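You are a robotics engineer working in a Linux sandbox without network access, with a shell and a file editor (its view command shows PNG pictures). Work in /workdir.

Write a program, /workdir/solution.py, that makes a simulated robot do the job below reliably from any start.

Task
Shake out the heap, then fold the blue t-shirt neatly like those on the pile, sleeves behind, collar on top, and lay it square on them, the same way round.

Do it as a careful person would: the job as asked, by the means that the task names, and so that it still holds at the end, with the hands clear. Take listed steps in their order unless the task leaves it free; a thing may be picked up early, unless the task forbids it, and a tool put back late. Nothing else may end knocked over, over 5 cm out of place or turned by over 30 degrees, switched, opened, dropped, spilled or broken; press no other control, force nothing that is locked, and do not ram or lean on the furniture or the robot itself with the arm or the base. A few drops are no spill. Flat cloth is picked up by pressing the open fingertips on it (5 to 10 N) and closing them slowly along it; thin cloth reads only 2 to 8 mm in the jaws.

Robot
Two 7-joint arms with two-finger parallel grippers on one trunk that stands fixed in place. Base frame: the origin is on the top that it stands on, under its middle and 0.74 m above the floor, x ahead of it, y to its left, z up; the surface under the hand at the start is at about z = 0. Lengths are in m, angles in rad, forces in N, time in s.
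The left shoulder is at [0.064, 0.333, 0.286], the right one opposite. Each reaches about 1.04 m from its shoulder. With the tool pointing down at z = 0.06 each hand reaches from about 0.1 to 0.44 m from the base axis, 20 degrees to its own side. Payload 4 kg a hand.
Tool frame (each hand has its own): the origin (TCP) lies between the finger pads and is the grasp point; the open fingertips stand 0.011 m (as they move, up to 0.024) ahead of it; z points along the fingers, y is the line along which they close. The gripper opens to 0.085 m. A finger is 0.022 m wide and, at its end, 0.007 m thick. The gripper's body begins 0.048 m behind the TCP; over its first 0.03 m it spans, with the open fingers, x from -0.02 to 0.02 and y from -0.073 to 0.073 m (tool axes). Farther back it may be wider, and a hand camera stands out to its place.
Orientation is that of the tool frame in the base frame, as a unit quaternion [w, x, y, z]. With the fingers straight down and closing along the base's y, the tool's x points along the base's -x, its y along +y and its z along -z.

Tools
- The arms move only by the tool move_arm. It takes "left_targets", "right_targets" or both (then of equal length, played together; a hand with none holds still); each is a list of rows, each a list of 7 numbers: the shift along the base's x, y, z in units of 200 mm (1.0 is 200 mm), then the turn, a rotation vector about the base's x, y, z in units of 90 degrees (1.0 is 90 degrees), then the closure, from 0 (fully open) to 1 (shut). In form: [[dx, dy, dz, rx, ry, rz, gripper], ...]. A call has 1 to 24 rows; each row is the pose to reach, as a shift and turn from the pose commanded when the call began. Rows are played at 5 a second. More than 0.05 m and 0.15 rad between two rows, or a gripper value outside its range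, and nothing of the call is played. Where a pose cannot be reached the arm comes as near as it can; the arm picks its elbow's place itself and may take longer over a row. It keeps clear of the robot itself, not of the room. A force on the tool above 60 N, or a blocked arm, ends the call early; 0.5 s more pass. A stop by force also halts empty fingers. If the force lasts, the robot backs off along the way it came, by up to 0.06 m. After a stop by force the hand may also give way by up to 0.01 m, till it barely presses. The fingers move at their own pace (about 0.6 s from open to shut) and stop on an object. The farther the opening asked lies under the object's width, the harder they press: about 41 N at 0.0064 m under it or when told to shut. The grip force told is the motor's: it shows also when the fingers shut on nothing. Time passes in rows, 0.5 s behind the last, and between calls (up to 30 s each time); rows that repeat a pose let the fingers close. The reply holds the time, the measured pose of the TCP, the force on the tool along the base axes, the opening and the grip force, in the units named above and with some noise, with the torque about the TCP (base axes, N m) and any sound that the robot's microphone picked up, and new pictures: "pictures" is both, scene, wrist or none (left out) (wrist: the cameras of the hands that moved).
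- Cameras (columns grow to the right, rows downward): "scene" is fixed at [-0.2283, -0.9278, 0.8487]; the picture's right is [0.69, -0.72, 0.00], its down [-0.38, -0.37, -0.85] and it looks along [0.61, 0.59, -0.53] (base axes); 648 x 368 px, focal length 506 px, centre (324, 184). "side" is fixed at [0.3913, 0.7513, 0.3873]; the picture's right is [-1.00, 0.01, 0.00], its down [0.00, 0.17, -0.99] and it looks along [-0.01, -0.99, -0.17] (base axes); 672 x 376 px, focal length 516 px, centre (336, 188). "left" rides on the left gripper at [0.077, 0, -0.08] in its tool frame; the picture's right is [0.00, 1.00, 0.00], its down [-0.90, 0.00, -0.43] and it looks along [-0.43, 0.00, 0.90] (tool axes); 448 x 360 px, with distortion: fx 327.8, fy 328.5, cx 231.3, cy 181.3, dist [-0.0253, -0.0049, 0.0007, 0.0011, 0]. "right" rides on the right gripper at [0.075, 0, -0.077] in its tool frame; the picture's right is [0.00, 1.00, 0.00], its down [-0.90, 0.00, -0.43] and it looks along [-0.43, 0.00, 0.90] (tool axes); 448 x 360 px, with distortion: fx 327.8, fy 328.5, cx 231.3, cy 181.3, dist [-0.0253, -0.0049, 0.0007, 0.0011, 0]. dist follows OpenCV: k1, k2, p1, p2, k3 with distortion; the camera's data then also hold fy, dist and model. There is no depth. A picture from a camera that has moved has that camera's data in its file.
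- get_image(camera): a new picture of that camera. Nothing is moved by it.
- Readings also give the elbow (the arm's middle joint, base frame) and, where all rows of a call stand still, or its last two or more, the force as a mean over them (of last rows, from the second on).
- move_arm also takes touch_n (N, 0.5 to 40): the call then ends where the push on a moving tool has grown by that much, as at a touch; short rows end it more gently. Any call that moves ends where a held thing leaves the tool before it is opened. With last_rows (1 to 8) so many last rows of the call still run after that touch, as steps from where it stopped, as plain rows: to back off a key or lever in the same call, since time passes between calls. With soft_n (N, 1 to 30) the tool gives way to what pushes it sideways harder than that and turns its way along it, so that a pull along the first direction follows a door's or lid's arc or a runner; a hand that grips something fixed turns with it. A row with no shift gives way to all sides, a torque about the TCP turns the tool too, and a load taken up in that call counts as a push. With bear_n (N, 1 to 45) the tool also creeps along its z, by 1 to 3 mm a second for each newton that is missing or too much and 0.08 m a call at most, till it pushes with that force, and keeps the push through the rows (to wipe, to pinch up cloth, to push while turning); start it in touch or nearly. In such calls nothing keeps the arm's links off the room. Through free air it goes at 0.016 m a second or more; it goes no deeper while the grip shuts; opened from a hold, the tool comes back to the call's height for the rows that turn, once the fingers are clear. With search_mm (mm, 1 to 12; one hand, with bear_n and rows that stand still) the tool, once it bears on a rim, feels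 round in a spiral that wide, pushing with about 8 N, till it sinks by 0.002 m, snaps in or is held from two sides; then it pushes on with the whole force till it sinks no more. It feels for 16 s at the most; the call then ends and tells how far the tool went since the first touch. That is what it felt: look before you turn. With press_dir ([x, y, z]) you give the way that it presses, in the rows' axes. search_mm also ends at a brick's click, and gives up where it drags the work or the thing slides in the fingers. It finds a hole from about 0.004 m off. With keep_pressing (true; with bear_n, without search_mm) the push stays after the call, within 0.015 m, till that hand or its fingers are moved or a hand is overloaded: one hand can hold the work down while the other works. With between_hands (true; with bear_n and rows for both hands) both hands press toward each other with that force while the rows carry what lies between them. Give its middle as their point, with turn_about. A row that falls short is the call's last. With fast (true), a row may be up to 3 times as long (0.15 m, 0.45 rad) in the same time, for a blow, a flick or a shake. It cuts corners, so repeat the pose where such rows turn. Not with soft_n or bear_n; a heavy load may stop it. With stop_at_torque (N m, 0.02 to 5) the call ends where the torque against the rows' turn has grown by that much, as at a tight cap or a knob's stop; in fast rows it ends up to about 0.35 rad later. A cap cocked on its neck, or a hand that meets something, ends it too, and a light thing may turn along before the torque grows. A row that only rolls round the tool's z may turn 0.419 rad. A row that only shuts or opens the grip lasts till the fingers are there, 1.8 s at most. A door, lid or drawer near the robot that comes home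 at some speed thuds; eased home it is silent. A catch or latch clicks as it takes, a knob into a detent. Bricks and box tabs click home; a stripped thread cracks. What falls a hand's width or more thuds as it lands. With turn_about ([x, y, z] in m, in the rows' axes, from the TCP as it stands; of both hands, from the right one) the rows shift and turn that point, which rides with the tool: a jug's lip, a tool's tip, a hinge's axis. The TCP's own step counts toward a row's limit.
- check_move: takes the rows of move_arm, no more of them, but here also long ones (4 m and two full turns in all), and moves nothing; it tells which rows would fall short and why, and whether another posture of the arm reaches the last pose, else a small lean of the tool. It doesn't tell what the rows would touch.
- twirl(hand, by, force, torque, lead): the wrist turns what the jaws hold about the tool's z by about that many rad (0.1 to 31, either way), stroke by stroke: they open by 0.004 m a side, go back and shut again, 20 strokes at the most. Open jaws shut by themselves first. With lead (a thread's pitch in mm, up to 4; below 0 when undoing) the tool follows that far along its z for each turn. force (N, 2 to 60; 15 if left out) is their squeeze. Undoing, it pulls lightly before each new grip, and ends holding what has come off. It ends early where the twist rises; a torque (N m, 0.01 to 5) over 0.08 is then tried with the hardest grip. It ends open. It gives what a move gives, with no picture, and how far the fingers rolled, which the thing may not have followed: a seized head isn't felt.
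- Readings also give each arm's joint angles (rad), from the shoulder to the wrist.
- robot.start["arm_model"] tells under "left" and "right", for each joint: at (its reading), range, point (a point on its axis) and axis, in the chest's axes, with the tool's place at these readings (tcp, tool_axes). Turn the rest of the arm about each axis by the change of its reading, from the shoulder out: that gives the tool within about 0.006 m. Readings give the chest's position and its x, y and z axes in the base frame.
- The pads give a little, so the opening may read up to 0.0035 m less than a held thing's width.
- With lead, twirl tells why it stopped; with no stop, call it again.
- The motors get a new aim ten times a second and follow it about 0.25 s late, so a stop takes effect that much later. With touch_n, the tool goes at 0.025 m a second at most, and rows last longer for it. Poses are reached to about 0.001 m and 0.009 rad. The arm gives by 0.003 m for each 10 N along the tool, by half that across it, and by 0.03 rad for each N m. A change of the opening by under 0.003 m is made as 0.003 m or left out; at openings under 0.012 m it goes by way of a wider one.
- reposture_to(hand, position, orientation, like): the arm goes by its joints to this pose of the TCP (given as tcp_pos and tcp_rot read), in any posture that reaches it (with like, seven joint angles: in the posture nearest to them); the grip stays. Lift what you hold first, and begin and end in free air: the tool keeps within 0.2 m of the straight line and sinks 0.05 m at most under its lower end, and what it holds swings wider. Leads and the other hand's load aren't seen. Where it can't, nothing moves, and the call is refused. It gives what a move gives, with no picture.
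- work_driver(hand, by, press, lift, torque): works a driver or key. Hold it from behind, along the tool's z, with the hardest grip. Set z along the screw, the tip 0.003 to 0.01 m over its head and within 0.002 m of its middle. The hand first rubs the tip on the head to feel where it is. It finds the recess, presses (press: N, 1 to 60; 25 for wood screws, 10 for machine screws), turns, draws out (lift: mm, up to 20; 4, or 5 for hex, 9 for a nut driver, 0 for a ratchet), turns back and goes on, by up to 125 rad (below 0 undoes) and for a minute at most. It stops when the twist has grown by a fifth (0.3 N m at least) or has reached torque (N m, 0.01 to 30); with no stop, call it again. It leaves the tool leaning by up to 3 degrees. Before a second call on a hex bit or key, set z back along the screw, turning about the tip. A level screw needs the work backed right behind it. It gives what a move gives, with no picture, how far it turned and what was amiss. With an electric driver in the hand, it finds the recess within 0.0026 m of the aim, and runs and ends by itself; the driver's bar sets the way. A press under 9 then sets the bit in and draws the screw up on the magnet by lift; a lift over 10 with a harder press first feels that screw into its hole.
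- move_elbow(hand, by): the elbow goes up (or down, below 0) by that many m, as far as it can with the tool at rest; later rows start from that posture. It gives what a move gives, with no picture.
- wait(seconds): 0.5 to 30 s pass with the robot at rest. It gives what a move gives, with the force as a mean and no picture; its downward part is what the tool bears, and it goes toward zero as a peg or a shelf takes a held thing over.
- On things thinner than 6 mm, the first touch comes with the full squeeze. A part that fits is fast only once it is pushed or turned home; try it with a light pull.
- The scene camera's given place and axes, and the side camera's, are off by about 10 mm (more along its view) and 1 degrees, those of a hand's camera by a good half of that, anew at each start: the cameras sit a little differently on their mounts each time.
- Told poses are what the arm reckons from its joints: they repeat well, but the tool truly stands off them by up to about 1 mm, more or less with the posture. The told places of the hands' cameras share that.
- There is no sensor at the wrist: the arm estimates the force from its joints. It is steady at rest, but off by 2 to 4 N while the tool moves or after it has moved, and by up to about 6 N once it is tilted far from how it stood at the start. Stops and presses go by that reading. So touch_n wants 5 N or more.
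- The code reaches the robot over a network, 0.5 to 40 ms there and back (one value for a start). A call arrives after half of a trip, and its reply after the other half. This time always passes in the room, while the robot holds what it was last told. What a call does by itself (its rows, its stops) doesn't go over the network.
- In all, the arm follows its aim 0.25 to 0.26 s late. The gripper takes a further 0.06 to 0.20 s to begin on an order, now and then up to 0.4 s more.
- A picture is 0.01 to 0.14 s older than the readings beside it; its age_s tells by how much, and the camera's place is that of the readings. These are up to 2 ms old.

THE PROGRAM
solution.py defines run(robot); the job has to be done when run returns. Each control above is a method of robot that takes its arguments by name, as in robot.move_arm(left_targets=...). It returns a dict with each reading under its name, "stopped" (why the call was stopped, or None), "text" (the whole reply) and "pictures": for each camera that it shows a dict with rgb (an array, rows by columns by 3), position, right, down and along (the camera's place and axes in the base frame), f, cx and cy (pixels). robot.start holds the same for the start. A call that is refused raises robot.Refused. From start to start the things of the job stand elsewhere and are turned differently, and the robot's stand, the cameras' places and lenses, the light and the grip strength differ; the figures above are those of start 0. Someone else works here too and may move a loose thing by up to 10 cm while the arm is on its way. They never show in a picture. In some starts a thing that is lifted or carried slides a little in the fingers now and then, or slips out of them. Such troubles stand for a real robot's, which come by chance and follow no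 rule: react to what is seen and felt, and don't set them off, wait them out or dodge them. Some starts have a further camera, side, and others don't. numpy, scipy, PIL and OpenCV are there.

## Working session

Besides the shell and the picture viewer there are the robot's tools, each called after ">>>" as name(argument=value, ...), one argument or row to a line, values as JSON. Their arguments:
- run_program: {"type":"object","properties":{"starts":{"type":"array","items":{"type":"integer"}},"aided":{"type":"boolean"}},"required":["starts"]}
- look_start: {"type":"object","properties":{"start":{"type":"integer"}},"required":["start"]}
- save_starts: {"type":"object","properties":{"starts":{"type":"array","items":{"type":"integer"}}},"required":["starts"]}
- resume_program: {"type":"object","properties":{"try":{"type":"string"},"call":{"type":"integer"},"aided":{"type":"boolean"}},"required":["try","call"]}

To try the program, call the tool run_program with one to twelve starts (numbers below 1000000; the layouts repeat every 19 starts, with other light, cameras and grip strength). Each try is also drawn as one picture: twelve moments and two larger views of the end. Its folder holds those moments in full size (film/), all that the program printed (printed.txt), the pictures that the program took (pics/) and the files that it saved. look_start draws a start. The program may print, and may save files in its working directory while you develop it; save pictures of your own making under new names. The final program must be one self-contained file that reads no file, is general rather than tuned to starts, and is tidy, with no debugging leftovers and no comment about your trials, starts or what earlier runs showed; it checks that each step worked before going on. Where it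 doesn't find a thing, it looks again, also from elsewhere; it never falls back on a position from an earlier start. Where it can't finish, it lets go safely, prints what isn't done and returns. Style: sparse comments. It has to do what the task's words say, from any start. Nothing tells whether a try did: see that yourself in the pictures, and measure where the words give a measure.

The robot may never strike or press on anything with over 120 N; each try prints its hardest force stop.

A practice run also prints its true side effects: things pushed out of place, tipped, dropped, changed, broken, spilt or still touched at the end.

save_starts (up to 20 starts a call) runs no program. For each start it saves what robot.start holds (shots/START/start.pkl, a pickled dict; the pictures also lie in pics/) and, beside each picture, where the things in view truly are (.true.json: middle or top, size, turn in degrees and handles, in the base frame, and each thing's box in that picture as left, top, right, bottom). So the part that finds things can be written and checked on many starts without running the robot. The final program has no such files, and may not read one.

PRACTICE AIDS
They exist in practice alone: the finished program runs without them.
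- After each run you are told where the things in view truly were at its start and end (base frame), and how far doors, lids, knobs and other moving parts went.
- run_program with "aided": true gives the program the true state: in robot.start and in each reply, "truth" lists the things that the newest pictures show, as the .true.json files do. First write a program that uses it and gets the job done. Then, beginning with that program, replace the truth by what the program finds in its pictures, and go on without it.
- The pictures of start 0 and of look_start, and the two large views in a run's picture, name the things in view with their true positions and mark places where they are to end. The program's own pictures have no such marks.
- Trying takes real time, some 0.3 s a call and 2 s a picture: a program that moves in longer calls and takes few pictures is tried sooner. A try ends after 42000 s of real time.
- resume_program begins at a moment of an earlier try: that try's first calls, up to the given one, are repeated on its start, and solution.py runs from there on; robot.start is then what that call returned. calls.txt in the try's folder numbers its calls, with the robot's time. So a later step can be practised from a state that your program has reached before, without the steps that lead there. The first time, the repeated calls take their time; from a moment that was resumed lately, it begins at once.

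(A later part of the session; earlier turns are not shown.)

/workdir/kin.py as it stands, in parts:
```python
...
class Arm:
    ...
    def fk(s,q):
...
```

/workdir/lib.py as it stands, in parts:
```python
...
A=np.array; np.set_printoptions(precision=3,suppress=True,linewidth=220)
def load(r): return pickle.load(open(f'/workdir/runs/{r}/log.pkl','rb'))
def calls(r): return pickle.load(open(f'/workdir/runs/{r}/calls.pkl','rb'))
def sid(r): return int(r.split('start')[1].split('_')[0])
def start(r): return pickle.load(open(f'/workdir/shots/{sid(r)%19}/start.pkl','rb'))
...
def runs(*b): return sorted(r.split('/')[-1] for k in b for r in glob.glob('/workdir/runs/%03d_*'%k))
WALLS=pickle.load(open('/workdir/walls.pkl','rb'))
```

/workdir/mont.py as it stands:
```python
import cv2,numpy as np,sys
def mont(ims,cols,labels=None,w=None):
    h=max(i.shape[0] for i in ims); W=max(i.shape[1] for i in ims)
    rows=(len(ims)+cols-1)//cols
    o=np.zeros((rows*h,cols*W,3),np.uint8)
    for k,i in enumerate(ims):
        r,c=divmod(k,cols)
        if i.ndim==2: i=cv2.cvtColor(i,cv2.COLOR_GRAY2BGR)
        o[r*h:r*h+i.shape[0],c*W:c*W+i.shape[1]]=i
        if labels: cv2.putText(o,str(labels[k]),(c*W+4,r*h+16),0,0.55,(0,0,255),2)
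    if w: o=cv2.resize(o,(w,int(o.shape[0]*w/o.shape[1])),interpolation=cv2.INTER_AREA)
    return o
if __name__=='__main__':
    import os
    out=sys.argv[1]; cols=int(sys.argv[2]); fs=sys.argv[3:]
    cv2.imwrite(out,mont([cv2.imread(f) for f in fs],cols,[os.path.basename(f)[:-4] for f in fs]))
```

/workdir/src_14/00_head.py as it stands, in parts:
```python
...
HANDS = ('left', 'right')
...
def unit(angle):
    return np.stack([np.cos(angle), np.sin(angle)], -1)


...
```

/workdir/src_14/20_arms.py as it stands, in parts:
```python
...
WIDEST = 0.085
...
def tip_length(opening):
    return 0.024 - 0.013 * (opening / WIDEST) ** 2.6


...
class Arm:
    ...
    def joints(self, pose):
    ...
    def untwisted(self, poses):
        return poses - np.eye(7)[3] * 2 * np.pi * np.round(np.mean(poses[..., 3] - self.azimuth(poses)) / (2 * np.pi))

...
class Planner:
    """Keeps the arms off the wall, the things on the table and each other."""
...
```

```bash
cd /workdir && grep -v '^#' runs/014_start586/log.txt | cut -c1-200 | head -90; echo; grep -v '^#' runs/014_start572/log.txt | cut -c1-200 | head -70
```

```text
FIT PILE_OUTLINE [ 0.42  -0.411] -55.5 0.68
FIT PILE_OUTLINE [ 0.417 -0.408] 29.7 0.55
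SURVEY cpu 0.4 [ 0.417 -0.408] 29.7 [ 0.533 -0.106] (array([0.713, 0.701]), np.float64(0.447)) []
FIT PILE_OUTLINE [ 0.427 -0.424] 45.6 1.00
PILE cpu 0.4 [ 0.427 -0.424] 45.6 0.04353080089455313 [-0.002  0.005  0.001  0.009  0.002  0.   ]
PLACES cpu 3.6 [10. 10.] [('10.2', '[ 0.154 -0.196] 45.0'), ('12.4', '[ 0.24  -0.246] 75.0'), ('13.6', '[ 0.34  -0.246] 105.0'), ('13.9', '[ 0.194 -0.227] 60.0')]
SEEN cpu 0.2 [ 0.528 -0.111] area 0.0270 [-0.002  0.005  0.001  0.009  0.002  0.   ]
FIT OPEN_OUTLINE None 0.00
FIT HEM_OUTLINE [ 0.422 -0.1  ] 31.7 0.48
ACTION s1
HANG [ 0.443 -0.052  0.627 -0.134] 0.42 0.27
PLAN cpu 0.0 0 ('left', 'right') strain 0.0 cost 0.0
MOVED False
SEEN cpu 0.3 [ 0.39  -0.063] area 0.0843 [-0.003  0.005  0.001  0.009 -0.002 -0.   ]
FIT OPEN_OUTLINE [ 0.519 -0.251] 126.5 0.54
FIT HEM_OUTLINE [ 0.283 -0.159] 41.8 1.00
ACTION s2
PLAN cpu 0.1 0 ('right', 'left') strain 0.6 cost 2.2
MOVED False
SEEN cpu 0.3 [ 0.292 -0.056] area 0.1130 [-0.003  0.004  0.     0.012 -0.003 -0.001]
FIT OPEN_OUTLINE [ 0.16  -0.188] 44.5 1.00
FIT HEM_OUTLINE [ 0.16 -0.19] 45.6 1.00
ACTION side0
FRAME [ 0.16  -0.188] 44.5
PLAN cpu 0.1 0 ('right', 'left') strain 0.0 cost 0.7
MOVED False
SEEN cpu 0.2 [ 0.278 -0.045] area 0.0819 [-0.003  0.004  0.     0.012 -0.003 -0.001]
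FIT LEFT_OUTLINE [ 0.176 -0.209] 44.5 1.00
ACTION side1
FRAME [ 0.176 -0.209] 44.5
PLAN cpu 0.1 0 ('right', 'left') strain 0.0 cost 0.5
MOVED False
SEEN cpu 0.2 [ 0.285 -0.057] area 0.0583 [-0.003  0.004  0.     0.012 -0.003 -0.001]
ACTION end
FRAME [ 0.15  -0.187] 43.7
FIT PILE_OUTLINE [ 0.427 -0.424] 45.3 1.00
PILE cpu 0.1 [ 0.427 -0.424] 45.3 0.04353080089455313 [-0.003  0.004  0.     0.012 -0.003 -0.001]
PLAN cpu 0.2 0 ('right', 'left') strain 0.1 cost 1.3
MOVED False
RAISE carry Blocked('stopped in row 1 (left hand): the arm was blocked (upper arm on something outside); the commanded pose is now the measured one')
RAISE stack Blocked('stopped in row 1 (left hand): the arm was blocked (upper arm on something outside); the commanded pose is now the measured one')
ACTION down
PLAN cpu 0.1 0 ('left', 'right') strain 0.0 cost 1.3
SEEN cpu 0.2 [ 0.208 -0.145] area 0.0291 [-0.003  0.004  0.     0.012 -0.003 -0.001]
FIT OPEN_OUTLINE None 0.00
FIT HEM_OUTLINE [ 0.11  -0.167] -22.8 0.46
ACTION s1_2
HANG [ 0.102 -0.166  0.31  -0.11 ] 0.42 0.27
PLAN cpu 0.1 0 ('left', 'right') strain 0.0 cost 0.0
MOVED False
RAISE hang Again('a pinch caught no cloth')
SEEN cpu 0.4 [ 0.216 -0.141] area 0.0270 [-0.003  0.004  0.001  0.011 -0.003 -0.001]
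FIT OPEN_OUTLINE None 0.00
FIT HEM_OUTLINE [ 0.306 -0.155] 134.8 0.53
ACTION s1_3
HANG [ 0.118 -0.159  0.312 -0.109] 0.42 0.27
PLAN cpu 0.0 0 ('left', 'right') strain 0.0 cost 0.0
MOVED False
SEEN cpu 0.3 [ 0.394 -0.015] area 0.0498 [-0.003  0.004  0.001  0.01  -0.002 -0.001]
FIT OPEN_OUTLINE None 0.00
FIT HEM_OUTLINE [0.471 0.044] -136.9 0.74
ACTION s1_4
HANG [ 0.468 -0.132  0.226 -0.014] 0.27323595599399425 0.294030547692394
PLAN cpu 0.1 0 ('right', 'left') strain 0.1 cost 0.4
MOVED False
SEEN cpu 0.4 [0.28  0.001] area 0.1059 [-0.003  0.004  0.001  0.01  -0.003 -0.001]
FIT OPEN_OUTLINE [0.463 0.082] -154.4 0.81
FIT HEM_OUTLINE [0.428 0.1  ] -144.0 0.67
ACTION s1_5
HANG [ 0.488 -0.004  0.33  -0.172] 0.23462523712724936 0.34
PLAN cpu 0.1 0 ('left', 'right') strain 0.1 cost 0.8
MOVED False
SEEN cpu 0.3 [ 0.382 -0.091] area 0.0995 [-0.003  0.004  0.001  0.01  -0.003 -0.001]
FIT OPEN_OUTLINE [ 0.375 -0.29 ] 86.2 0.49
FIT HEM_OUTLINE [0.427 0.077] -101.8 0.69
ACTION s1_6
HANG [ 0.164 -0.148  0.336  0.088] 0.29602739597510375 0.34
PLAN cpu 0.2 0 ('right', 'left') strain 0.1 cost 1.5
MOVED False
SEEN cpu 0.5 [0.281 0.059] area 0.1146 [-0.003  0.004  0.001  0.011 -0.003 -0.001]
FIT OPEN_OUTLINE [0.399 0.216] -128.7 0.68
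FIT HEM_OUTLINE [0.412 0.208] -128.8 0.62
ACTION s1_7
HANG [ 0.476  0.144  0.384 -0.14 ] 0.3025297305127247 0.34
PLAN cpu 0.4 1 ('left', 'right') strain 6.6 cost 6.1
MOVED False
RAISE see_shirt ValueError('operands could not be broadcast together with remapped shapes [original->remapped]: (44,2,3)->(44,2,newaxis,3) (3,3,3)->(3,3,3) ')
Traceback (most recent call last):
  File "solution.py", line 1521, in run
    try: _run(DEV['spy'])

FIT PILE_OUTLINE [ 0.367 -0.32 ] 50.8 0.85
SURVEY cpu 0.4 [ 0.367 -0.32 ] 50.8 [ 0.373 -0.056] (array([0.701, 0.713]), np.float64(0.447)) []
FIT PILE_OUTLINE [ 0.363 -0.321] 50.9 1.00
PILE cpu 0.4 [ 0.363 -0.321] 50.9 0.04093676979372512 [-0.005  0.001  0.     0.001  0.007  0.001]
PLACES cpu 1.3 [10. 10.] [('16.3', '[ 0.386 -0.137] 120.0'), ('16.8', '[ 0.124 -0.196] 45.0'), ('21.0', '[ 0.31  -0.156] 105.0'), ('21.5', '[ 0.164 -0.167] 60.0')]
SEEN cpu 0.2 [ 0.365 -0.052] area 0.0271 [-0.005  0.001  0.     0.001  0.007  0.001]
FIT OPEN_OUTLINE None 0.00
FIT HEM_OUTLINE [ 0.329 -0.155] 5.7 0.21
ACTION s1
HANG [ 0.465 -0.028  0.263 -0.07 ] 0.42 0.27
PLAN cpu 0.2 0 ('left', 'right') strain 0.3 cost 1.6
MOVED False
SEEN cpu 0.3 [0.324 0.005] area 0.0772 [-0.006  0.001  0.     0.001  0.006  0.   ]
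FIT OPEN_OUTLINE None 0.00
FIT HEM_OUTLINE [ 0.208 -0.054] 26.0 0.97
ACTION s2
PLAN cpu 0.1 0 ('right', 'left') strain 0.5 cost 1.1
MOVED False
SEEN cpu 0.3 [ 0.263 -0.051] area 0.1128 [-0.006  0.001  0.     0.002  0.007  0.001]
FIT OPEN_OUTLINE [ 0.13  -0.189] 46.4 1.00
FIT HEM_OUTLINE [ 0.135 -0.188] 48.5 0.99
ACTION s1_2
HANG [ 0.44  -0.134  0.184  0.108] 0.42 0.27
PLAN cpu 0.2 0 ('left', 'right') strain 0.4 cost 4.7
MOVED False
SEEN cpu 0.3 [0.399 0.03 ] area 0.0732 [-0.006  0.001  0.     0.002  0.006  0.   ]
FIT OPEN_OUTLINE [ 0.496 -0.18 ] 123.3 0.52
FIT HEM_OUTLINE [ 0.29  -0.034] 30.3 0.94
ACTION s2_2
PLAN cpu 0.2 0 ('right', 'left') strain 0.5 cost 1.1
MOVED False
SEEN cpu 0.3 [ 0.27  -0.056] area 0.1126 [-0.006  0.001  0.     0.002  0.006  0.   ]
FIT OPEN_OUTLINE [ 0.129 -0.192] 45.7 1.00
FIT HEM_OUTLINE [ 0.133 -0.18 ] 42.8 0.95
ACTION side0
FRAME [ 0.129 -0.192] 45.7
PLAN cpu 0.1 0 ('right', 'left') strain 0.0 cost 1.3
MOVED False
SEEN cpu 0.3 [ 0.248 -0.046] area 0.0826 [-0.006  0.001  0.     0.002  0.006  0.   ]
FIT LEFT_OUTLINE [ 0.149 -0.214] 46.8 1.00
ACTION side1
FRAME [ 0.149 -0.214] 46.8
PLAN cpu 0.1 0 ('right', 'left') strain 0.0 cost 1.0
MOVED False
SEEN cpu 0.2 [ 0.256 -0.06 ] area 0.0573 [-0.006  0.001  0.     0.002  0.006  0.   ]
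ACTION end
FRAME [ 0.127 -0.196] 46.2
FIT PILE_OUTLINE [ 0.362 -0.32 ] 50.8 0.99
PILE cpu 0.1 [ 0.362 -0.32 ] 50.8 0.04093676979372512 [-0.006  0.001  0.     0.002  0.006  0.   ]
PLAN cpu 0.2 0 ('right', 'left') strain 0.1 cost 0.6
MOVED False
FAULTS []
```

```bash
cd /workdir && grep -n 'blocked' runs/014_start577/log.txt | head -2 | cut -c1-60; n=$(grep -n 'blocked' runs/014_start577/log.txt | head -1 | cut -d: -f1); sed -n "$((n-12)),$((n+4))p" runs/014_start577/log.txt | cut -c1-330; echo;  n=$(grep -n 'blocked' runs/014_start586/log.txt | head -1 | cut -d: -f1); sed -n "$((n-14)),$((n+6))p" runs/014_start586/log.txt | cut -c1-330
```

```text
143:#131 t=213.8 move_arm r4 2.5s/36 | l [ 0.331 -0.029  0.0
159:#150 t=248.2 move_arm r4 2.5s/33 | l [ 0.329 -0.031  0.0
#120 t=198.9 move_arm r9 2.7s/8 | l [0.254 0.226 0.434] F[ 1  0 -2] w0.0000 q[ 0.8 -0.2  0.2  1.6  0.1  1.7 -0.1] | r [ 0.48  -0.438  0.341] F[0 0 1] w0.0851 q[ 0.3  0.1  0.6  1.7 -0.1  1.1  0.1] 
#121 t=199.6 move_arm r1 0.7s/2 | l [0.254 0.226 0.434] F[ 1  0 -2] w0.0000 q[ 0.8 -0.2  0.2  1.6  0.1  1.7 -0.1] | r [ 0.479 -0.481  0.33 ] F[0 1 0] w0.0851 q[ 0.3  0.1  0.7  1.7 -0.2  1.   0.3] 
FIT PILE_OUTLINE [ 0.507 -0.488] 22.5 1.00
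PILE cpu 0.1 [ 0.507 -0.488] 22.5 0.04160931268950413 [-0.001 -0.002 -0.     0.003 -0.002 -0.   ]
PLAN cpu 0.2 0 ('right', 'left') strain 0.1 cost 1.4
#123 t=201.4 reposture r0 1.8s/5 | l [0.254 0.226 0.434] F[-1  1 -1] w0.0000 q[ 0.5 -0.2  0.   1.6  0.   1.7  0. ] 
#124 t=203.4 move_arm r4 2.0s/6 | l [0.297 0.155 0.337] F[-1  0  1] w0.0173 q[ 0.6 -0.2  0.   1.9 -0.1  1.2  0.4] | r [ 0.46  -0.334  0.268] F[-1  0  0] w0.0731 q[ 0.9  0.3  1.1  1.8 -0.2  1.1 -0.5] 
#125 t=206.9 reposture r0 3.5s/9 | r [ 0.46  -0.333  0.268] F[0 2 0] w0.0731 q[ 0.1  0.2  0.   1.8  0.1  1.1 -0.9] 
#126 t=208.5 move_arm r5 1.6s/5 | l [0.329 0.05  0.212] F[-1  1  1] w0.0375 q[ 0.4  0.2 -0.1  2.1 -0.4  0.7  1.2] | r [ 0.376 -0.197  0.188] F[-1  0  1] w0.0591 q[ 0.3  0.2  0.   2.  -0.1  0.9 -1.7] 
#127 t=209.8 move_arm r3 1.3s/3 | l [ 0.333 -0.023  0.137] F[-1  0  1] w0.0499 q[ 0.3  0.5 -0.4  2.  -0.6  0.5  1.7] | r [ 0.303 -0.147  0.139] F[-1  0  0] w0.0499 q[ 0.4  0.2 -0.   2.3 -0.3  0.5 -2. ] 
#128 t=211.3 reposture r0 1.5s/4 | l [ 0.334 -0.024  0.137] F[-3  0  1] w0.0499 q[ 0.6  0.5 -0.   2.  -0.9  0.6  1.9] 
MOVED False
#131 t=213.8 move_arm r4 2.5s/36 | l [ 0.331 -0.029  0.035] F[0 0 0] w0.0499 q[ 0.4  0.7 -0.2  2.1 -1.2  0.3  2.4] | r [ 0.303 -0.146  0.029] F[0 0 1] w0.0499 q[ 0.2  0.6 -0.3  2.5 -0.5 -0.  -1.8] stopped in row 4 (left hand): the arm was blocked (upper arm on something outside); the commanded pose is now the measured one the le
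#134 t=224.6 move_arm r3 10.8s/213 | l [ 0.331 -0.029  0.041] F[ 1  0 -1] w0.0400 q[ 0.5  0.7 -0.2  2.1 -1.2  0.4  2.3] | r [ 0.303 -0.147  0.032] F[-1  0  0] w0.0391 q[ 0.2  0.6 -0.3  2.5 -0.5 -0.  -1.8]  hardest press of base, trunk or arm so far: 46 N stops so far: 1
#135 t=225.9 move_arm r3 1.3s/20 | l [ 0.333 -0.023  0.138] F[0 0 0] w0.0499 q[ 0.6  0.5 -0.   2.1 -0.9  0.6  1.9] | r [ 0.303 -0.146  0.14 ] F[-2  0  0] w0.0499 q[ 0.5  0.2  0.   2.3 -0.4  0.5 -2. ]  hardest press of base, trunk or arm so far: 46 N stops so far: 1
#136 t=228.7 move_arm r6 2.8s/8 | l [0.308 0.126 0.301] F[ 0  0 -2] w0.0223 q[ 1.  -0.1  0.4  2.  -0.1  1.   0.5] | r [ 0.311 -0.104  0.311] F[ 0 -1  1] w0.0692 q[ 0.7  0.1 -0.   1.7  0.1  1.3 -2.2]  hardest press of base, trunk or arm so far: 46 N stops so far: 1
#137 t=230.4 move_arm r5 1.7s/4 | l [0.253 0.225 0.434] F[ 1  0 -1] w0.0000 q[ 0.9 -0.2  0.3  1.6  0.1  1.7 -0.1] | r [ 0.311 -0.069  0.45 ] F[0 1 1] w0.0851 q[ 0.9  0.2 -0.1  1.2  0.3  1.9 -2. ]  hardest press of base, trunk or arm so far: 46 N stops so far: 1

FRAME [ 0.15  -0.187] 43.7
#114 t=170.6 move_arm r9 3.2s/7 | l [0.252 0.222 0.434] F[0 2 1] w0.0000 q[ 0.7 -0.2  0.1  1.6  0.   1.7 -0. ] | r [ 0.443 -0.449  0.331] F[-1 -1  0] w0.0853 q[-0.2  0.4  0.3  1.3 -0.3  1.7  2.6] 
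FIT PILE_OUTLINE [ 0.427 -0.424] 45.3 1.00
PILE cpu 0.1 [ 0.427 -0.424] 45.3 0.04353080089455313 [-0.003  0.004  0.     0.012 -0.003 -0.001]
PLAN cpu 0.2 0 ('right', 'left') strain 0.1 cost 1.3
#116 t=173.6 move_arm r5 3.0s/5 | l [0.267 0.177 0.373] F[ 1  1 -1] w0.0100 q[ 0.8 -0.1  0.1  1.7  0.   1.5  0.5] | r [ 0.447 -0.367  0.291] F[-1 -2  1] w0.0780 q[ 0.   0.2  0.3  1.7 -0.3  1.3  1.9] 
#117 t=175.6 move_arm r5 2.0s/4 | l [0.273 0.128 0.312] F[1 1 0] w0.0219 q[0.9 0.  0.1 1.8 0.1 1.3 1. ] | r [ 0.435 -0.284  0.252] F[ 1 -1  1] w0.0713 q[ 0.4  0.2  0.4  1.9 -0.2  1.   1. ] 
#118 t=177.2 move_arm r5 1.6s/3 | l [0.27  0.076 0.25 ] F[0 3 0] w0.0316 q[ 1.   0.1 -0.1  1.9  0.2  1.1  1.5] | r [ 0.408 -0.209  0.212] F[-1 -1 -1] w0.0651 q[ 0.6  0.2  0.4  1.9 -0.1  1.   0.1] 
#119 t=179.7 move_arm r7 2.5s/5 | l [0.25  0.005 0.164] F[-1  3  0] w0.0464 q[ 1.   0.3 -0.2  2.1  0.4  0.6  2.1] | r [ 0.348 -0.122  0.156] F[ 0  0 -1] w0.0532 q[ 0.9  0.4  0.5  2.  -0.3  0.9 -0.8] 
#120 t=181.1 move_arm r2 1.4s/2 | l [ 0.242 -0.015  0.139] F[-1  1  1] w0.0505 q[ 1.   0.3 -0.2  2.2  0.5  0.5  2.2] | r [ 0.326 -0.103  0.139] F[ 0 -1  0] w0.0500 q[ 0.9  0.4  0.5  2.1 -0.4  0.8 -1. ] 
MOVED False
#123 t=183.2 move_arm r4 2.1s/31 | l [ 0.243 -0.017  0.025] F[2 4 8] w0.0513 q[1.3 0.6 0.2 2.3 0.7 0.  1.9] | r [ 0.327 -0.101  0.025] F[ 0 -1 13] w0.0508 q[ 0.8  0.6  0.3  2.2 -0.7  0.5 -0.7] 
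#124 t=184.7 move_arm r1 1.5s/47 | l [ 0.241 -0.017  0.029] F[-1  2 10] w0.0067 q[1.3 0.6 0.1 2.3 0.7 0.  1.9] | r [ 0.329 -0.101  0.028] F[ 0 -1 14] w0.0140 q[ 0.8  0.6  0.3  2.2 -0.7  0.5 -0.7] 
#125 t=186.5 move_arm r6 1.8s/57 | l [ 0.241 -0.015  0.228] F[-1  2 -3] w0.0065 q[ 0.9  0.2 -0.4  2.   0.3  0.8  2.4] | r [ 0.327 -0.102  0.229] F[ 0  0 -1] w0.0067 q[ 1.   0.2  0.6  1.9 -0.3  1.1 -1.1] 
#126 t=189.5 move_arm r9 3.0s/84 | l [ 0.241 -0.017  0.237] F[-1  2  0] w0.0065 q[ 0.2  0.5 -1.4  2.   0.8  1.1  1.9] | r [ 0.328 -0.102  0.229] F[ 0 -1 -2] w0.0067 q[ 1.   0.2  0.6  1.9 -0.3  1.1 -1.2] stopped in row 1 (left hand): the arm was blocked (upper arm on something outside); the commanded pose is now the measured one 
RAISE carry Blocked('stopped in row 1 (left hand): the arm was blocked (upper arm on something outside); the commanded pose is now the measured one')
RAISE stack Blocked('stopped in row 1 (left hand): the arm was blocked (upper arm on something outside); the commanded pose is now the measured one')
ACTION down
PLAN cpu 0.1 0 ('left', 'right') strain 0.0 cost 1.3
#129 t=190.4 move_arm r5 0.9s/30 | l [ 0.237 -0.018  0.242] F[-1  1 -1] w0.0065 q[ 0.2  0.5 -1.4  2.   0.8  1.1  1.9] | r [ 0.327 -0.103  0.237] F[ 0  0 -1] w0.0067 q[ 1.   0.2  0.5  1.9 -0.3  1.1 -1.2] stopped in row 2 (left hand): the arm was blocked (upper arm on something outside); the commanded pose is now the measured one 
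#130 t=194.9 reposture r0 4.5s/124 | l [ 0.237 -0.018  0.242] F[-1  2 -1] w0.0065 q[ 1.2  0.1 -0.   2.   0.2  0.8  2.5]  hardest press of base, trunk or arm so far: 52 N stops so far: 2
```

```bash
cd /workdir && cat > t24.py <<'E'
from lib import *
for r in runs(13,14):
    C=calls(r); n,o=WALLS[sid(r)%19] if isinstance(WALLS[sid(r)%19][0],np.ndarray) else (unit(WALLS[sid(r)%19][0]),WALLS[sid(r)%19][1])
    d=[(o-A(c[2]['left_elbow'][:2])@n,k,c[2]['left_elbow'][2],bool(c[2]['stopped'])) for k,c in enumerate(C)]
    print(r,sid(r)%19,'%.3f'%o,[('%.3f'%a,k,'%.2f'%z,s) for a,k,z,s in sorted(d)[:3]], [('%.3f'%a,k,'%.2f'%z) for a,k,z,s in d if s][:3])
E
python3 t24.py
```

```text
013_start201 11 0.450 [('0.104', 52, '0.70', False), ('0.105', 53, '0.70', False), ('0.105', 54, '0.70', False)] []
013_start206 16 0.447 [('0.107', 36, '0.65', False), ('0.108', 37, '0.65', False), ('0.122', 65, '0.59', False)] []
013_start207 17 0.435 [('0.123', 14, '0.70', False), ('0.123', 15, '0.70', False), ('0.154', 17, '0.71', False)] []
013_start224 15 0.636 [('0.267', 119, '0.57', False), ('0.271', 120, '0.57', False), ('0.316', 51, '0.58', False)] []
013_start227 18 0.639 [('0.211', 137, '0.50', False), ('0.214', 138, '0.50', False), ('0.317', 54, '0.44', False)] []
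013_start229 1 0.438 [('0.094', 29, '0.70', False), ('0.094', 30, '0.70', False), ('0.095', 28, '0.70', False)] []
013_start231 3 0.648 [('0.289', 51, '0.58', False), ('0.290', 52, '0.59', False), ('0.335', 102, '0.61', False)] []
013_start235 7 0.447 [('0.069', 120, '0.65', True), ('0.072', 122, '0.61', True), ('0.078', 123, '0.62', False)] [('0.069', 120, '0.65'), ('0.072', 122, '0.61')]
013_start238 10 0.453 [('0.126', 38, '0.70', False), ('0.126', 39, '0.70', False), ('0.126', 40, '0.70', False)] []
013_start240 12 0.432 [('0.100', 1, '0.69', False), ('0.101', 0, '0.69', False), ('0.126', 2, '0.70', False)] []
013_start270 4 0.453 [('0.091', 51, '0.65', False), ('0.092', 52, '0.65', False), ('0.116', 53, '0.69', False)] []
013_start513 0 0.648 [('0.334', 110, '0.55', False), ('0.336', 83, '0.61', False), ('0.337', 84, '0.61', False)] []
014_start570 0 0.648 [('0.325', 87, '0.61', False), ('0.329', 25, '0.50', False), ('0.331', 26, '0.50', False)] []
014_start571 1 0.438 [('0.085', 109, '0.70', False), ('0.095', 21, '0.70', False), ('0.095', 111, '0.70', False)] []
014_start572 2 0.438 [('0.098', 154, '0.69', False), ('0.100', 58, '0.69', False), ('0.102', 86, '0.69', False)] []
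014_start573 3 0.648 [('0.300', 30, '0.60', False), ('0.300', 31, '0.60', False), ('0.322', 71, '0.61', False)] []
014_start574 4 0.453 [('0.114', 30, '0.65', False), ('0.114', 31, '0.65', False), ('0.128', 61, '0.60', False)] []
014_start577 7 0.447 [('0.062', 129, '0.60', True), ('0.062', 319, '0.61', True), ('0.067', 130, '0.61', False)] [('0.072', 103, '0.60'), ('0.073', 116, '0.60'), ('0.062', 129, '0.60')]
014_start579 9 0.450 [('0.125', 21, '0.66', False), ('0.139', 59, '0.58', False), ('0.139', 58, '0.58', False)] []
014_start582 12 0.432 [('0.097', 59, '0.70', False), ('0.100', 60, '0.70', False), ('0.109', 0, '0.68', False)] []
014_start585 15 0.636 [('0.310', 35, '0.60', False), ('0.312', 36, '0.60', False), ('0.344', 99, '0.59', False)] []
014_start586 16 0.447 [('0.057', 100, '0.66', True), ('0.057', 99, '0.66', True), ('0.093', 158, '0.66', False)] [('0.057', 99, '0.66'), ('0.057', 100, '0.66'), ('0.215', 134, '0.69')]
014_start587 17 0.435 [('0.124', 69, '0.64', False), ('0.126', 70, '0.65', False), ('0.126', 0, '0.70', False)] []
014_start588 18 0.639 [('0.326', 114, '0.60', False), ('0.328', 115, '0.60', False), ('0.337', 52, '0.59', False)] []
```

```bash
cd /workdir && cat > t25.py <<'E'
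from lib import *
r=sys.argv[1]; C=calls(r); st=start(r); B=Planner(st)
print(st['arm_model']['left']['range'])
for k in map(int,sys.argv[2:]):
    name,kw,rd=C[k]; pv=C[k-1][2]
    print(k,name,rd['text'][-900:] if rd['stopped'] else '')
    for h in HANDS:
        if h+'_targets' not in kw: continue
        print(h,'q0',A(pv[h+'_joint angles']),'el',A(pv[h+'_elbow']),'-> q1',A(rd[h+'_joint angles']),A(rd[h+'_elbow']))
        R0=Rotation.from_quat(np.roll(pv[h+'_tcp_rot'],-1))
        for t in kw[h+'_targets']:
            R=Rotation.from_rotvec(A(t[3:6])*np.pi/2)*R0; op=(1-t[6])*WIDEST
            yaw,p,ro=(R*Rotation.from_euler('x',np.pi)).as_euler('ZYX'); tip=A(pv[h+'_tcp_pos'])+.2*A(t[:3])+R.apply([0,0,tip_length(op)])
            pose=A([*tip,yaw,p,ro,op]); arm=B.arms[h]; pose=arm.untwisted(pose[None])[0]
            print('   ',pose,arm.joints(pose))
E
python3 t25.py 014_start586 97 98 99; python3 t25.py 014_start577 103
```

```text
[[-3.05433, 3.05433], [-2.19911, 2.19911], [-3.05433, 3.05433], [0.03491, 2.53073], [-3.05433, 3.05433], [-2.04204, 2.04204], [-3.05433, 3.05433]]
97 move_arm 
left q0 [1.293 0.616 0.162 2.279 0.745 0.031 1.92 ] el [0.132 0.097 0.629] -> q1 [1.283 0.604 0.147 2.281 0.747 0.042 1.922] [0.133 0.101 0.631]
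    [ 0.247 -0.02   0.005 -3.835  0.256  0.001  0.   ] [1.179 0.605 0.    2.278 1.318 0.121 1.353]
right q0 [ 0.766  0.639  0.274  2.168 -0.719  0.496 -0.684] el [ 0.246 -0.159  0.623] -> q1 [ 0.77   0.63   0.281  2.166 -0.714  0.501 -0.695] [ 0.243 -0.16   0.625]
    [ 0.325 -0.099  0.005 -0.804  0.16   0.004  0.   ] [ 0.568  0.622  0.     2.157 -0.396  0.42  -1.005]
98 move_arm 
left q0 [1.283 0.604 0.147 2.281 0.747 0.042 1.922] el [0.133 0.101 0.631] -> q1 [ 0.873  0.169 -0.37   2.     0.295  0.799  2.416] [0.108 0.281 0.701]
    [ 0.246 -0.021  0.035 -3.84   0.254 -0.001  0.   ] [1.183 0.519 0.    2.257 0.705 0.183 1.973]
    [ 0.246 -0.021  0.064 -3.843  0.252 -0.008  0.   ] [1.188 0.439 0.    2.228 0.459 0.282 2.225]
    [ 0.246 -0.021  0.1   -3.842  0.253 -0.01   0.   ] [1.191 0.348 0.    2.187 0.326 0.407 2.363]
    [ 0.246 -0.021  0.137 -3.841  0.254 -0.013  0.   ] [1.193 0.267 0.    2.135 0.258 0.536 2.437]
    [ 0.246 -0.021  0.173 -3.839  0.254 -0.015  0.   ] [1.196 0.198 0.    2.073 0.219 0.664 2.483]
    [ 0.246 -0.021  0.209 -3.838  0.255 -0.018  0.   ] [1.199 0.142 0.    2.003 0.194 0.79  2.514]
right q0 [ 0.77   0.63   0.281  2.166 -0.714  0.501 -0.695] el [ 0.243 -0.16   0.625] -> q1 [ 1.023  0.223  0.559  1.92  -0.304  1.096 -1.138] [ 0.115 -0.251  0.695]
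    [ 0.326 -0.098  0.034 -0.81   0.154  0.009  0.   ] [ 0.571  0.543  0.     2.142 -0.324  0.499 -1.092]
    [ 0.326 -0.098  0.064 -0.81   0.152  0.009  0.   ] [ 0.573  0.469  0.     2.118 -0.273  0.591 -1.153]
    [ 0.326 -0.098  0.1   -0.81   0.151  0.009  0.   ] [ 0.573  0.388  0.     2.078 -0.232  0.708 -1.205]
    [ 0.326 -0.098  0.137 -0.81   0.151  0.009  0.   ] [ 0.574  0.316  0.     2.028 -0.204  0.828 -1.244]
    [ 0.326 -0.098  0.173 -0.81   0.15   0.009  0.   ] [ 0.574  0.254  0.     1.968 -0.184  0.947 -1.275]
    [ 0.326 -0.098  0.209 -0.81   0.15   0.009  0.   ] [ 0.575  0.202  0.     1.899 -0.17   1.065 -1.301]
99 move_arm  0.476, -1.419, 1.981, 0.829, 1.07, 1.876]
left_elbow: [0.2459, 0.306, 0.6629]
right_tcp_pos: [0.3275, -0.1025, 0.2288]
right_tcp_rot: [-0.03, 0.916, -0.395, -0.069]
right_contact_force: [0.0, -0.8, -1.5]
right_wrist_torque: [0.24, -0.1, -0.04]
right_grip_width: 0.0067
right_gripper_force: 21.8
right_joint angles: [1.03, 0.222, 0.557, 1.92, -0.295, 1.094, -1.15]
right_elbow: [0.115, -0.2508, 0.696]
left joints allow a turn about the tool's z of: [1.571, -5.411]
right joints allow a turn about the tool's z of: [2.443, -4.363]
the left upper arm leant on something, up to 53 N
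chest position: [-0.0001, -0.0001, 0.2857]
chest axes: [[1.0, -0.0001, 0.0002], [0.0001, 1.0, 0.0001], [-0.0002, -0.0001, 1.0]]
hardest press of base, trunk or arm so far: 52 N
stops so far: 1
stopped in row 1 (left hand): the arm was blocked (upper arm on something outside); the commanded pose is now the measured one
left q0 [ 0.873  0.169 -0.37   2.     0.295  0.799  2.416] el [0.108 0.281 0.701] -> q1 [ 0.187  0.476 -1.419  1.981  0.829  1.07   1.876] [0.246 0.306 0.663]
    [ 0.271 -0.048  0.223 -3.822  0.256 -0.031  0.   ] [1.175 0.206 0.    1.872 0.195 0.861 2.531]
    [ 0.296 -0.078  0.24  -3.807  0.261 -0.036  0.   ] [1.154 0.269 0.    1.726 0.19  0.941 2.552]
    [ 0.321 -0.107  0.258 -3.793  0.265 -0.042  0.   ] [1.137 0.337 0.    1.569 0.187 1.027 2.57 ]
    [ 0.347 -0.138  0.258 -3.779  0.274 -0.043  0.   ] [1.12  0.423 0.    1.44  0.189 1.062 2.578]
    [ 0.374 -0.17   0.258 -3.765  0.282 -0.044  0.   ] [1.106 0.513 0.    1.297 0.189 1.108 2.587]
    [ 0.4   -0.201  0.258 -3.75   0.291 -0.046  0.   ] [1.093 0.608 0.    1.135 0.19  1.167 2.596]
    [ 0.425 -0.231  0.258 -3.74   0.303 -0.042  0.   ] [1.081 0.704 0.    0.964 0.188 1.228 2.611]
    [ 0.451 -0.261  0.258 -3.73   0.316 -0.038  0.   ] [1.07  0.814 0.    0.757 0.185 1.31  2.629]
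    [ 0.476 -0.291  0.258 -3.72   0.329 -0.035  0.   ] [1.061 0.959 0.    0.465 0.183 1.442 2.655]
right q0 [ 1.023  0.223  0.559  1.92  -0.304  1.096 -1.138] el [ 0.115 -0.251  0.695] -> q1 [ 1.03   0.222  0.557  1.92  -0.295  1.094 -1.15 ] [ 0.115 -0.251  0.696]
    [ 0.351 -0.13   0.223 -0.809  0.157 -0.001  0.   ] [ 0.46   0.207  0.     1.845 -0.164  1.143 -1.197]
    [ 0.377 -0.161  0.241 -0.806  0.155 -0.001  0.   ] [ 0.358  0.214  0.     1.772 -0.151  1.222 -1.108]
    [ 0.404 -0.191  0.259 -0.803  0.153 -0.     0.   ] [ 0.263  0.233  0.     1.686 -0.138  1.3   -1.024]
    [ 0.43  -0.222  0.259 -0.8    0.152 -0.     0.   ] [ 0.175  0.275  0.     1.628 -0.129  1.326 -0.938]
    [ 0.457 -0.253  0.259 -0.797  0.15  -0.     0.   ] [ 0.095  0.325  0.     1.557 -0.119  1.356 -0.861]
    [ 0.483 -0.284  0.259 -0.794  0.149  0.     0.   ] [ 0.023  0.381  0.     1.474 -0.11   1.39  -0.791]
    [ 0.509 -0.314  0.259 -0.791  0.148  0.     0.   ] [-0.04   0.441  0.     1.381 -0.102  1.429 -0.731]
    [ 0.535 -0.344  0.259 -0.788  0.147  0.001  0.   ] [-0.096  0.506  0.     1.274 -0.095  1.475 -0.678]
    [ 0.561 -0.374  0.259 -0.785  0.147  0.001  0.   ] [-0.146  0.579  0.     1.151 -0.088  1.53  -0.63 ]
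[[-3.05433, 3.05433], [-2.19911, 2.19911], [-3.05433, 3.05433], [0.03491, 2.53073], [-3.05433, 3.05433], [-2.04204, 2.04204], [-3.05433, 3.05433]]
103 move_arm ft_joint angles: [0.445, 0.73, -0.227, 2.107, -1.197, 0.34, 2.382]
left_elbow: [0.314, 0.2151, 0.601]
right_tcp_pos: [0.3035, -0.1464, 0.0288]
right_tcp_rot: [0.082, -0.619, 0.778, 0.066]
right_contact_force: [0.1, -0.3, 0.6]
right_wrist_torque: [-0.09, -0.05, 0.15]
right_grip_width: 0.0499
right_gripper_force: 0.1
right_joint angles: [0.243, 0.585, -0.312, 2.461, -0.534, -0.023, -1.756]
right_elbow: [0.285, -0.2802, 0.638]
left joints allow a turn about the tool's z of: [2.967, -5.585]
right joints allow a turn about the tool's z of: [2.269, -6.283]
the left upper arm leant on something, up to 49 N
chest position: [0.0001, 0.0, 0.2857]
chest axes: [[1.0, 0.0, 0.0], [0.0, 1.0, 0.0], [0.0, 0.0, 1.0]]
hardest press of base, trunk or arm so far: 46 N
stops so far: 1
stopped in row 4 (left hand): the arm was blocked (upper arm on something outside); the commanded pose is now the measured one
left q0 [ 0.567  0.463 -0.031  2.049 -0.852  0.623  1.92 ] el [0.221 0.233 0.662] -> q1 [ 0.445  0.73  -0.227  2.107 -1.197  0.34   2.382] [0.314 0.215 0.601]
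    [ 0.331 -0.033  0.086 -1.807 -0.505 -0.002  0.05 ] [ 0.593  0.537  0.     2.08  -0.996  0.572  2.084]
    [ 0.331 -0.033  0.054 -1.807 -0.507 -0.002  0.05 ] [ 0.591  0.617  0.     2.102 -1.144  0.524  2.259]
    [ 0.331 -0.033  0.021 -1.807 -0.509 -0.002  0.05 ] [ 0.59   0.701  0.     2.114 -1.31   0.494  2.449]
    [ 0.331 -0.033  0.003 -1.807 -0.509 -0.002  0.05 ] [ 0.59   0.749  0.     2.117 -1.402  0.483  2.553]
right q0 [ 0.443  0.185 -0.04   2.346 -0.328  0.492 -2.   ] el [ 0.132 -0.302  0.699] -> q1 [ 0.243  0.585 -0.312  2.461 -0.534 -0.023 -1.756] [ 0.285 -0.28   0.638]
    [ 0.304 -0.142  0.086 -1.797  0.211  0.001  0.05 ] [ 0.485  0.282  0.     2.396 -0.466  0.359 -1.853]
    [ 0.304 -0.142  0.052 -1.796  0.208  0.001  0.05 ] [ 0.488  0.393  0.     2.434 -0.732  0.235 -1.577]
    [ 0.304 -0.142  0.019 -1.795  0.205  0.001  0.05 ] [ 0.49   0.514  0.     2.46  -1.372  0.157 -0.927]
    [ 0.304 -0.142  0.001 -1.795  0.205  0.001  0.05 ] [ 0.49   0.581  0.     2.471  1.278 -0.161 -3.57 ]
```

```bash
cd /workdir && cat kin.py | head -60; python3 - <<'E'
import pickle,numpy as np
s=pickle.load(open('shots/0/start.pkl','rb'))
m=s['arm_model']['left']
for k in m: print(k,np.round(m[k],3).tolist())
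E
```

```text
import numpy as np
class Arm:
    def __init__(s,start,hand):
        m=start['arm_model'][hand]
        C=np.array(start['chest axes'],float).T; c=np.array(start['chest position'],float)
        s.at=np.array(m['at']); s.lo,s.hi=np.array(m['range']).T
        s.axis=np.array(m['axis'])@C.T; s.axis/=np.linalg.norm(s.axis,axis=1)[:,None]
        s.point=np.array(m['point'])@C.T+c
        s.tcp=C@m['tcp']+c; s.tool=C@np.array(m['tool_axes']).T
        s.K=np.array([[[0,-a[2],a[1]],[a[2],0,-a[0]],[-a[1],a[0],0]] for a in s.axis]); s.K2=s.K@s.K
    def fk(s,q):
        d=q-s.at
        Rs=np.eye(3)+np.sin(d)[:,None,None]*s.K+(1-np.cos(d))[:,None,None]*s.K2
        R=np.eye(3);t=np.zeros(3);P=np.empty((7,3));A=np.empty((7,3))
        for i in range(7):
            P[i]=R@s.point[i]+t; A[i]=R@s.axis[i]
            R=R@Rs[i]; t=P[i]-R@s.point[i]
        return R@s.tcp+t,R@s.tool,P,A
at [0.863, 0.659, 0.171, 0.71, -0.107, 1.779, 2.393]
range [[-3.054, 3.054], [-2.199, 2.199], [-3.054, 3.054], [0.035, 2.531], [-3.054, 3.054], [-2.042, 2.042], [-3.054, 3.054]]
point [[0.06, 0.33, -0.128], [0.064, 0.334, 0.0], [0.153, 0.24, 0.166], [0.232, 0.137, 0.332], [0.378, -0.006, 0.374], [0.453, -0.077, 0.396], [0.453, -0.077, 0.229]]
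axis [[0.0, 0.0, -1.0], [0.76, 0.65, 0.0], [0.398, -0.465, 0.79], [0.661, 0.743, 0.104], [0.717, -0.666, 0.206], [0.681, 0.732, -0.0], [-0.0, 0.0, -1.0]]Traceback (most recent call last):
  File "<stdin>", line 4, in <module>
    return _wrapfunc(a, 'round', decimals=decimals, out=out)
    return _wrapit(obj, method, *args, **kwds)
    result = getattr(arr, method)(*args, **kwds)
numpy._core._exceptions._UFuncOutputCastingError: Cannot cast ufunc 'multiply' output from dtype('float64') to dtype('bool') with casting rule 'same_kind'
```

```bash
cd /workdir && cat > t26.py <<'E'
from lib import *
import kin
def sim(arm,q,targets,W=np.ones(7),gain=None):
    p0,R0,_,_=arm.fk(q); q=q.copy(); prev=np.zeros(6); out=[]
    for t in targets:
        t=A(t[:6])
        for s in (.25,.5,.75,1):
            x=prev+(t-prev)*s; pt=p0+.2*x[:3]; Rt=Rotation.from_rotvec(x[3:]*np.pi/2).as_matrix()@R0
            for it in range(2):
                p,R,P,Ax=arm.fk(q); J=np.vstack([np.cross(Ax,p-P).T,Ax.T]); E=Rt@R.T
                e=np.concatenate([pt-p,.5*A([E[2,1]-E[1,2],E[0,2]-E[2,0],E[1,0]-E[0,1]])])
                q=q+W*(J.T@np.linalg.solve((J*W)@J.T+1e-6*np.eye(6),e))
        prev=t; out.append(q)
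    return A(out)
def null(arm,q):
    p,R,P,Ax=arm.fk(q); J=np.vstack([np.cross(Ax,p-P).T,Ax.T]); n=np.linalg.svd(J)[2][-1]; return n*np.sign(n[2])
D=[]
for r in runs(13,14):
    C=calls(r); st=start(r); arms={h:kin.Arm(st,h) for h in HANDS}
    for k in range(1,len(C)):
        name,kw,rd=C[k]; pv=C[k-1][2]
        if name!='move_arm' or 'out of reach' in rd['text'] or rd['stopped']: continue
        for h in HANDS:
            if h+'_targets' in kw:
                q0,q1=A(pv[h+'_joint angles']),A(rd[h+'_joint angles']); Q=sim(arms[h],q0,kw[h+'_targets'])
                n=null(arms[h],Q[-1]); D.append(dict(r=r,k=k,h=h,q0=q0,q1=q1,Q=Q,n=n,e=(q1-Q[-1])@n,T=kw[h+'_targets'],dt=rd['time_s']-pv['time_s'],fast='fast' in kw))
pickle.dump(D,open('ik.pkl','wb'))
e=A([d['e'] for d in D]); print(len(D),np.percentile(abs(e),[50,75,90,95,99,100]))
dq=A([d['q1'][2]-d['q0'][2] for d in D]); print(np.percentile(abs(dq),[50,75,90,95,99,100]))
for d in sorted(D,key=lambda d:-abs(d['e']))[:40]: print(d['r'],d['k'],d['h'][0],len(d['T']),'%.1f'%d['dt'],'%.2f'%d['e'],d['q0'].round(1),d['Q'][-1].round(1),d['q1'].round(1))
E
time python3 t26.py
```

```text
5934 [0.009 0.025 0.05  0.083 0.308 2.116]
[0.048 0.141 0.251 0.35  0.585 1.443]
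014_start570 92 l 9 6.4 -2.12 [ 1.1  1.  -0.   0.5 -0.1  1.3  0.2] [ 1.4  1.1 -0.   0.8 -0.   0.9  0. ] [ 1.1  1.4 -1.4  0.8  1.5  1.3 -0.4]
014_start579 102 r 6 1.7 1.02 [ 0.6 -0.2  0.6  1.9 -0.   1.1  0.5] [ 0.6  0.   1.   1.9 -0.4  1.3  1.8] [ 1.5 -0.2  1.6  1.9 -0.1  1.2  1.5]
014_start571 102 l 6 4.1 0.98 [ 1.2  0.2 -0.1  2.   0.3  1.1  1.1] [ 1.   0.4 -0.2  1.5  0.3  1.2  2.1] [ 1.5  0.4  0.6  1.5 -0.1  1.1  2.4]
013_start224 70 l 5 1.7 -0.78 [ 0.9  0.3 -0.1  2.4  0.1  0.5 -2.4] [ 0.6  0.  -0.1  2.1 -0.   1.1 -1.4] [ 0.1  0.1 -0.7  2.   0.   1.  -1.4]
014_start571 36 l 14 4.3 -0.72 [ 0.9  0.7  0.2  0.5 -0.   1.8  2.2] [1.3 0.9 0.7 2.2 0.4 0.3 1.5] [1.2 0.8 0.4 2.2 0.9 0.5 1. ]
013_start227 134 r 4 1.9 0.72 [-0.1  0.1 -0.4  2.2 -0.   0.8 -1.5] [ 0.4  0.2 -0.4  2.3 -0.1  0.5 -2.4] [ 0.8  0.2  0.1  2.4 -0.3  0.5 -2.2]
014_start585 15 r 5 1.5 -0.69 [-1.2 -0.2 -0.3  2.2 -0.1  0.9 -0. ] [-1.4 -0.1 -0.7  2.1  0.2  0.9 -1.2] [-1.9 -0.2 -1.1  2.1  0.1  0.9 -1. ]
013_start235 212 r 4 2.6 0.67 [ 0.7 -0.3 -0.2  1.7  0.   1.5 -0.3] [ 0.7 -0.2  0.2  1.9 -0.1  1.2  0.6] [ 1.2 -0.2  0.6  1.9  0.1  1.2  0.4]
014_start577 301 r 4 2.7 0.66 [-0.4  0.1  0.   1.7 -0.   1.   0.1] [ 0.   0.2 -0.1  1.8  0.1  1.1 -0.9] [ 0.4  0.2  0.4  1.8  0.   1.1 -0.8]
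013_start224 31 r 5 1.5 -0.65 [-1.1 -0.2 -0.2  2.1 -0.   1.   0. ] [-1.2 -0.1 -0.5  2.1  0.2  1.  -1. ] [-1.7 -0.2 -0.9  2.1  0.1  1.  -0.9]
013_start227 50 r 4 1.4 0.62 [ 0.6  0.1 -0.3  1.7  0.   1.3  0.1] [ 1.   0.3 -0.3  1.2  0.1  1.6 -0.8] [ 1.3  0.3  0.1  1.3 -0.   1.6 -0.7]
014_start572 12 r 5 1.6 -0.59 [-0.4 -0.3 -0.3  2.1 -0.1  1.   0.1] [-0.6 -0.1 -0.8  2.1  0.2  1.  -1. ] [-1.  -0.3 -1.1  2.  -0.   1.  -0.8]
013_start235 115 r 4 3.0 0.59 [-0.4  0.2  0.2  1.6 -0.3  1.2  1.2] [-0.1  0.2  0.1  1.8 -0.1  1.   0.2] [ 0.3  0.2  0.6  1.8 -0.2  1.   0.3]
013_start227 137 l 4 2.8 -0.57 [ 0.4  0.4 -0.2  2.2 -1.   0.5  2.1] [ 0.3  0.8 -0.3  2.3 -1.8  0.4  3.1] [-0.1  1.1 -1.   2.3 -1.2 -0.3  2.6]
013_start238 16 r 6 1.7 -0.57 [-0.5 -0.3 -0.5  2.1 -0.1  1.  -0.2] [-0.6  0.  -1.1  2.   0.4  1.1 -1.6] [-1.3 -0.3 -1.5  2.   0.   1.  -1.1]
014_start577 246 r 5 1.6 0.54 [ 1.  -0.3  0.5  1.9  0.2  1.2 -0.4] [ 1.2 -0.1  1.1  2.  -0.1  1.1  0.7] [ 1.6 -0.3  1.3  2.   0.2  1.1  0.5]
014_start577 98 r 4 2.0 0.54 [ 0.3  0.1  0.7  1.7 -0.2  1.   0.2] [ 0.6  0.2  0.7  1.8 -0.1  1.1 -0.7] [ 0.9  0.3  1.1  1.8 -0.2  1.1 -0.5]
014_start588 109 r 3 1.2 -0.53 [-1.6 -0.2 -0.3  2.1 -0.3  1.3  1.5] [-1.6 -0.2 -0.7  2.1 -0.3  1.1  0.7] [-2.  -0.4 -0.9  2.1 -0.4  1.2  1. ]
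014_start585 97 r 4 1.5 0.53 [-0.4 -0.  -0.2  2.1  0.1  1.  -0.7] [-0.1  0.2 -0.4  2.1  0.1  0.9 -1.7] [ 0.2  0.2  0.   2.1 -0.   0.9 -1.6]
014_start586 113 r 4 1.3 0.52 [ 1.2 -0.1  0.3  2.   0.1  0.9 -0.2] [ 1.2 -0.1  0.5  2.1 -0.1  0.9  0.7] [ 1.6 -0.2  0.8  2.1 -0.   0.9  0.5]
013_start238 20 r 5 1.6 0.52 [ 0.1 -0.  -0.3  2.1  0.2  0.9 -1.2] [ 0.1 -0.1 -0.1  2.1 -0.1  0.9 -0.1] [ 0.5 -0.1  0.2  2.1 -0.   0.9 -0.2]
013_start235 130 r 5 2.2 0.52 [ 0.9 -0.2  0.   2.1  0.1  0.9 -0.4] [ 0.9 -0.   0.3  2.1 -0.1  0.9  0.7] [ 1.3 -0.   0.7  2.1 -0.1  0.9  0.7]
014_start571 49 l 3 1.9 -0.52 [ 1.   0.1 -0.2  2.   0.1  1.1  1.2] [ 0.8  0.2 -0.2  2.   0.1  0.9  1.9] [ 0.5  0.3 -0.5  2.   0.2  0.9  1.7]
013_start224 35 r 5 1.5 0.52 [-0.8 -0.1 -0.3  2.1  0.2  0.9 -1.1] [-0.8 -0.1 -0.   2.1 -0.1  0.9 -0. ] [-0.4 -0.1  0.3  2.1 -0.   0.9 -0.1]
014_start585 95 r 3 1.6 -0.52 [-1.5 -0.2 -0.5  2.  -0.2  1.1  0.5] [-1.4  0.  -1.2  2.   0.1  1.  -0.7] [-2.  -0.3 -1.4  2.  -0.3  1.  -0.2]
014_start582 97 l 6 2.8 0.52 [ 0.7 -0.1 -0.1  1.9  0.1  1.2 -0.6] [ 1.3  0.5 -0.2  1.8  0.7  1.  -2.1] [ 1.5  0.5  0.1  1.8  0.5  0.9 -1.9]
014_start588 33 r 4 1.3 0.49 [-0.7 -0.3  0.1  2.3  0.2  1.  -0.9] [-0.5 -0.3  0.7  2.1 -0.   1.1  0. ] [-0.2 -0.4  0.9  2.1  0.1  1.1 -0.2]
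013_start227 128 r 3 1.5 -0.49 [-1.5 -0.1  0.1  2.  -0.2  1.5  2.2] [-1.5 -0.2 -0.2  2.1 -0.3  1.2  1.5] [-1.9 -0.3 -0.5  2.1 -0.4  1.3  1.6]
014_start588 108 r 3 1.5 -0.49 [-1.2 -0.2  0.4  2.  -0.2  1.5  2.1] [-1.2 -0.2  0.   2.1 -0.2  1.2  1.4] [-1.6 -0.2 -0.3  2.1 -0.3  1.3  1.5]
014_start573 27 r 2 1.0 0.48 [ 1.3  0.1  0.5  1.4 -0.1  1.6 -2.2] [ 1.5  0.   0.4  1.4 -0.   1.7 -2.6] [ 1.8  0.   0.8  1.4 -0.   1.7 -2.6]
014_start585 14 r 5 1.6 -0.47 [-0.7 -0.2  0.4  2.1 -0.2  1.   0.9] [-0.9 -0.2  0.   2.2  0.   0.9 -0.1] [-1.2 -0.2 -0.3  2.2 -0.1  0.9 -0. ]
013_start513 99 r 4 1.9 0.46 [-0.4  0.1 -0.3  1.9  0.   1.   0.4] [-0.   0.3 -0.4  1.8  0.1  1.1 -0.6] [ 0.2  0.3 -0.   1.8 -0.   1.1 -0.5]
014_start587 45 r 4 2.6 0.45 [ 0.6 -0.1 -0.4  1.5  0.1  1.4 -0.4] [ 0.6  0.1 -0.4  1.6  0.1  1.2 -0.8] [ 0.9  0.  -0.   1.7  0.   1.2 -0.7]
014_start585 94 r 2 1.4 -0.45 [-1.2 -0.2  0.1  2.  -0.3  1.2  1.1] [-1.1 -0.2 -0.3  2.  -0.1  1.   0.4] [-1.5 -0.2 -0.5  2.  -0.2  1.1  0.5]
013_start235 303 r 6 3.3 0.43 [ 0.9 -0.2  0.4  1.6 -0.2  1.6  1. ] [ 0.7  0.1  0.7  2.  -0.2  1.1  2.3] [ 1.   0.1  1.   2.  -0.2  1.1  2.3]
013_start227 133 r 4 1.7 0.43 [-0.7 -0.  -0.5  2.2  0.   1.  -0.5] [-0.3  0.2 -0.7  2.2  0.   0.8 -1.6] [-0.1  0.1 -0.4  2.2 -0.   0.8 -1.5]
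014_start586 2 l 3 1.3 0.41 [ 0.6  0.1 -0.1  1.5  0.   1.5  2.5] [ 0.7  0.  -0.1  1.5  0.   1.6  1.9] [ 1.   0.   0.2  1.5 -0.   1.6  1.9]
014_start574 88 r 4 1.6 0.40 [-0.3  0.1  0.1  1.8 -0.2  1.2  1.6] [-0.   0.1 -0.   1.9 -0.   1.1  0.7] [ 0.2  0.1  0.3  1.9 -0.   1.1  0.7]
013_start235 276 r 4 1.5 -0.40 [ 0.3  0.3  0.4  2.2 -0.2  0.7  2.7] [ 0.1  0.6  0.2  2.3 -0.4  0.3  2.9] [ 0.   0.6  0.1  2.3 -0.1  0.3  2.7]
014_start577 145 r 4 1.6 -0.40 [ 0.6  0.5  0.4  1.8 -0.3  0.9  2.8] [ 0.6  0.8  0.3  1.8 -0.4  0.6  2.9] [ 0.4  0.7  0.1  1.8 -0.1  0.6  2.7]
real	0m18.364s
user	0m18.429s
sys	0m0.060s
```

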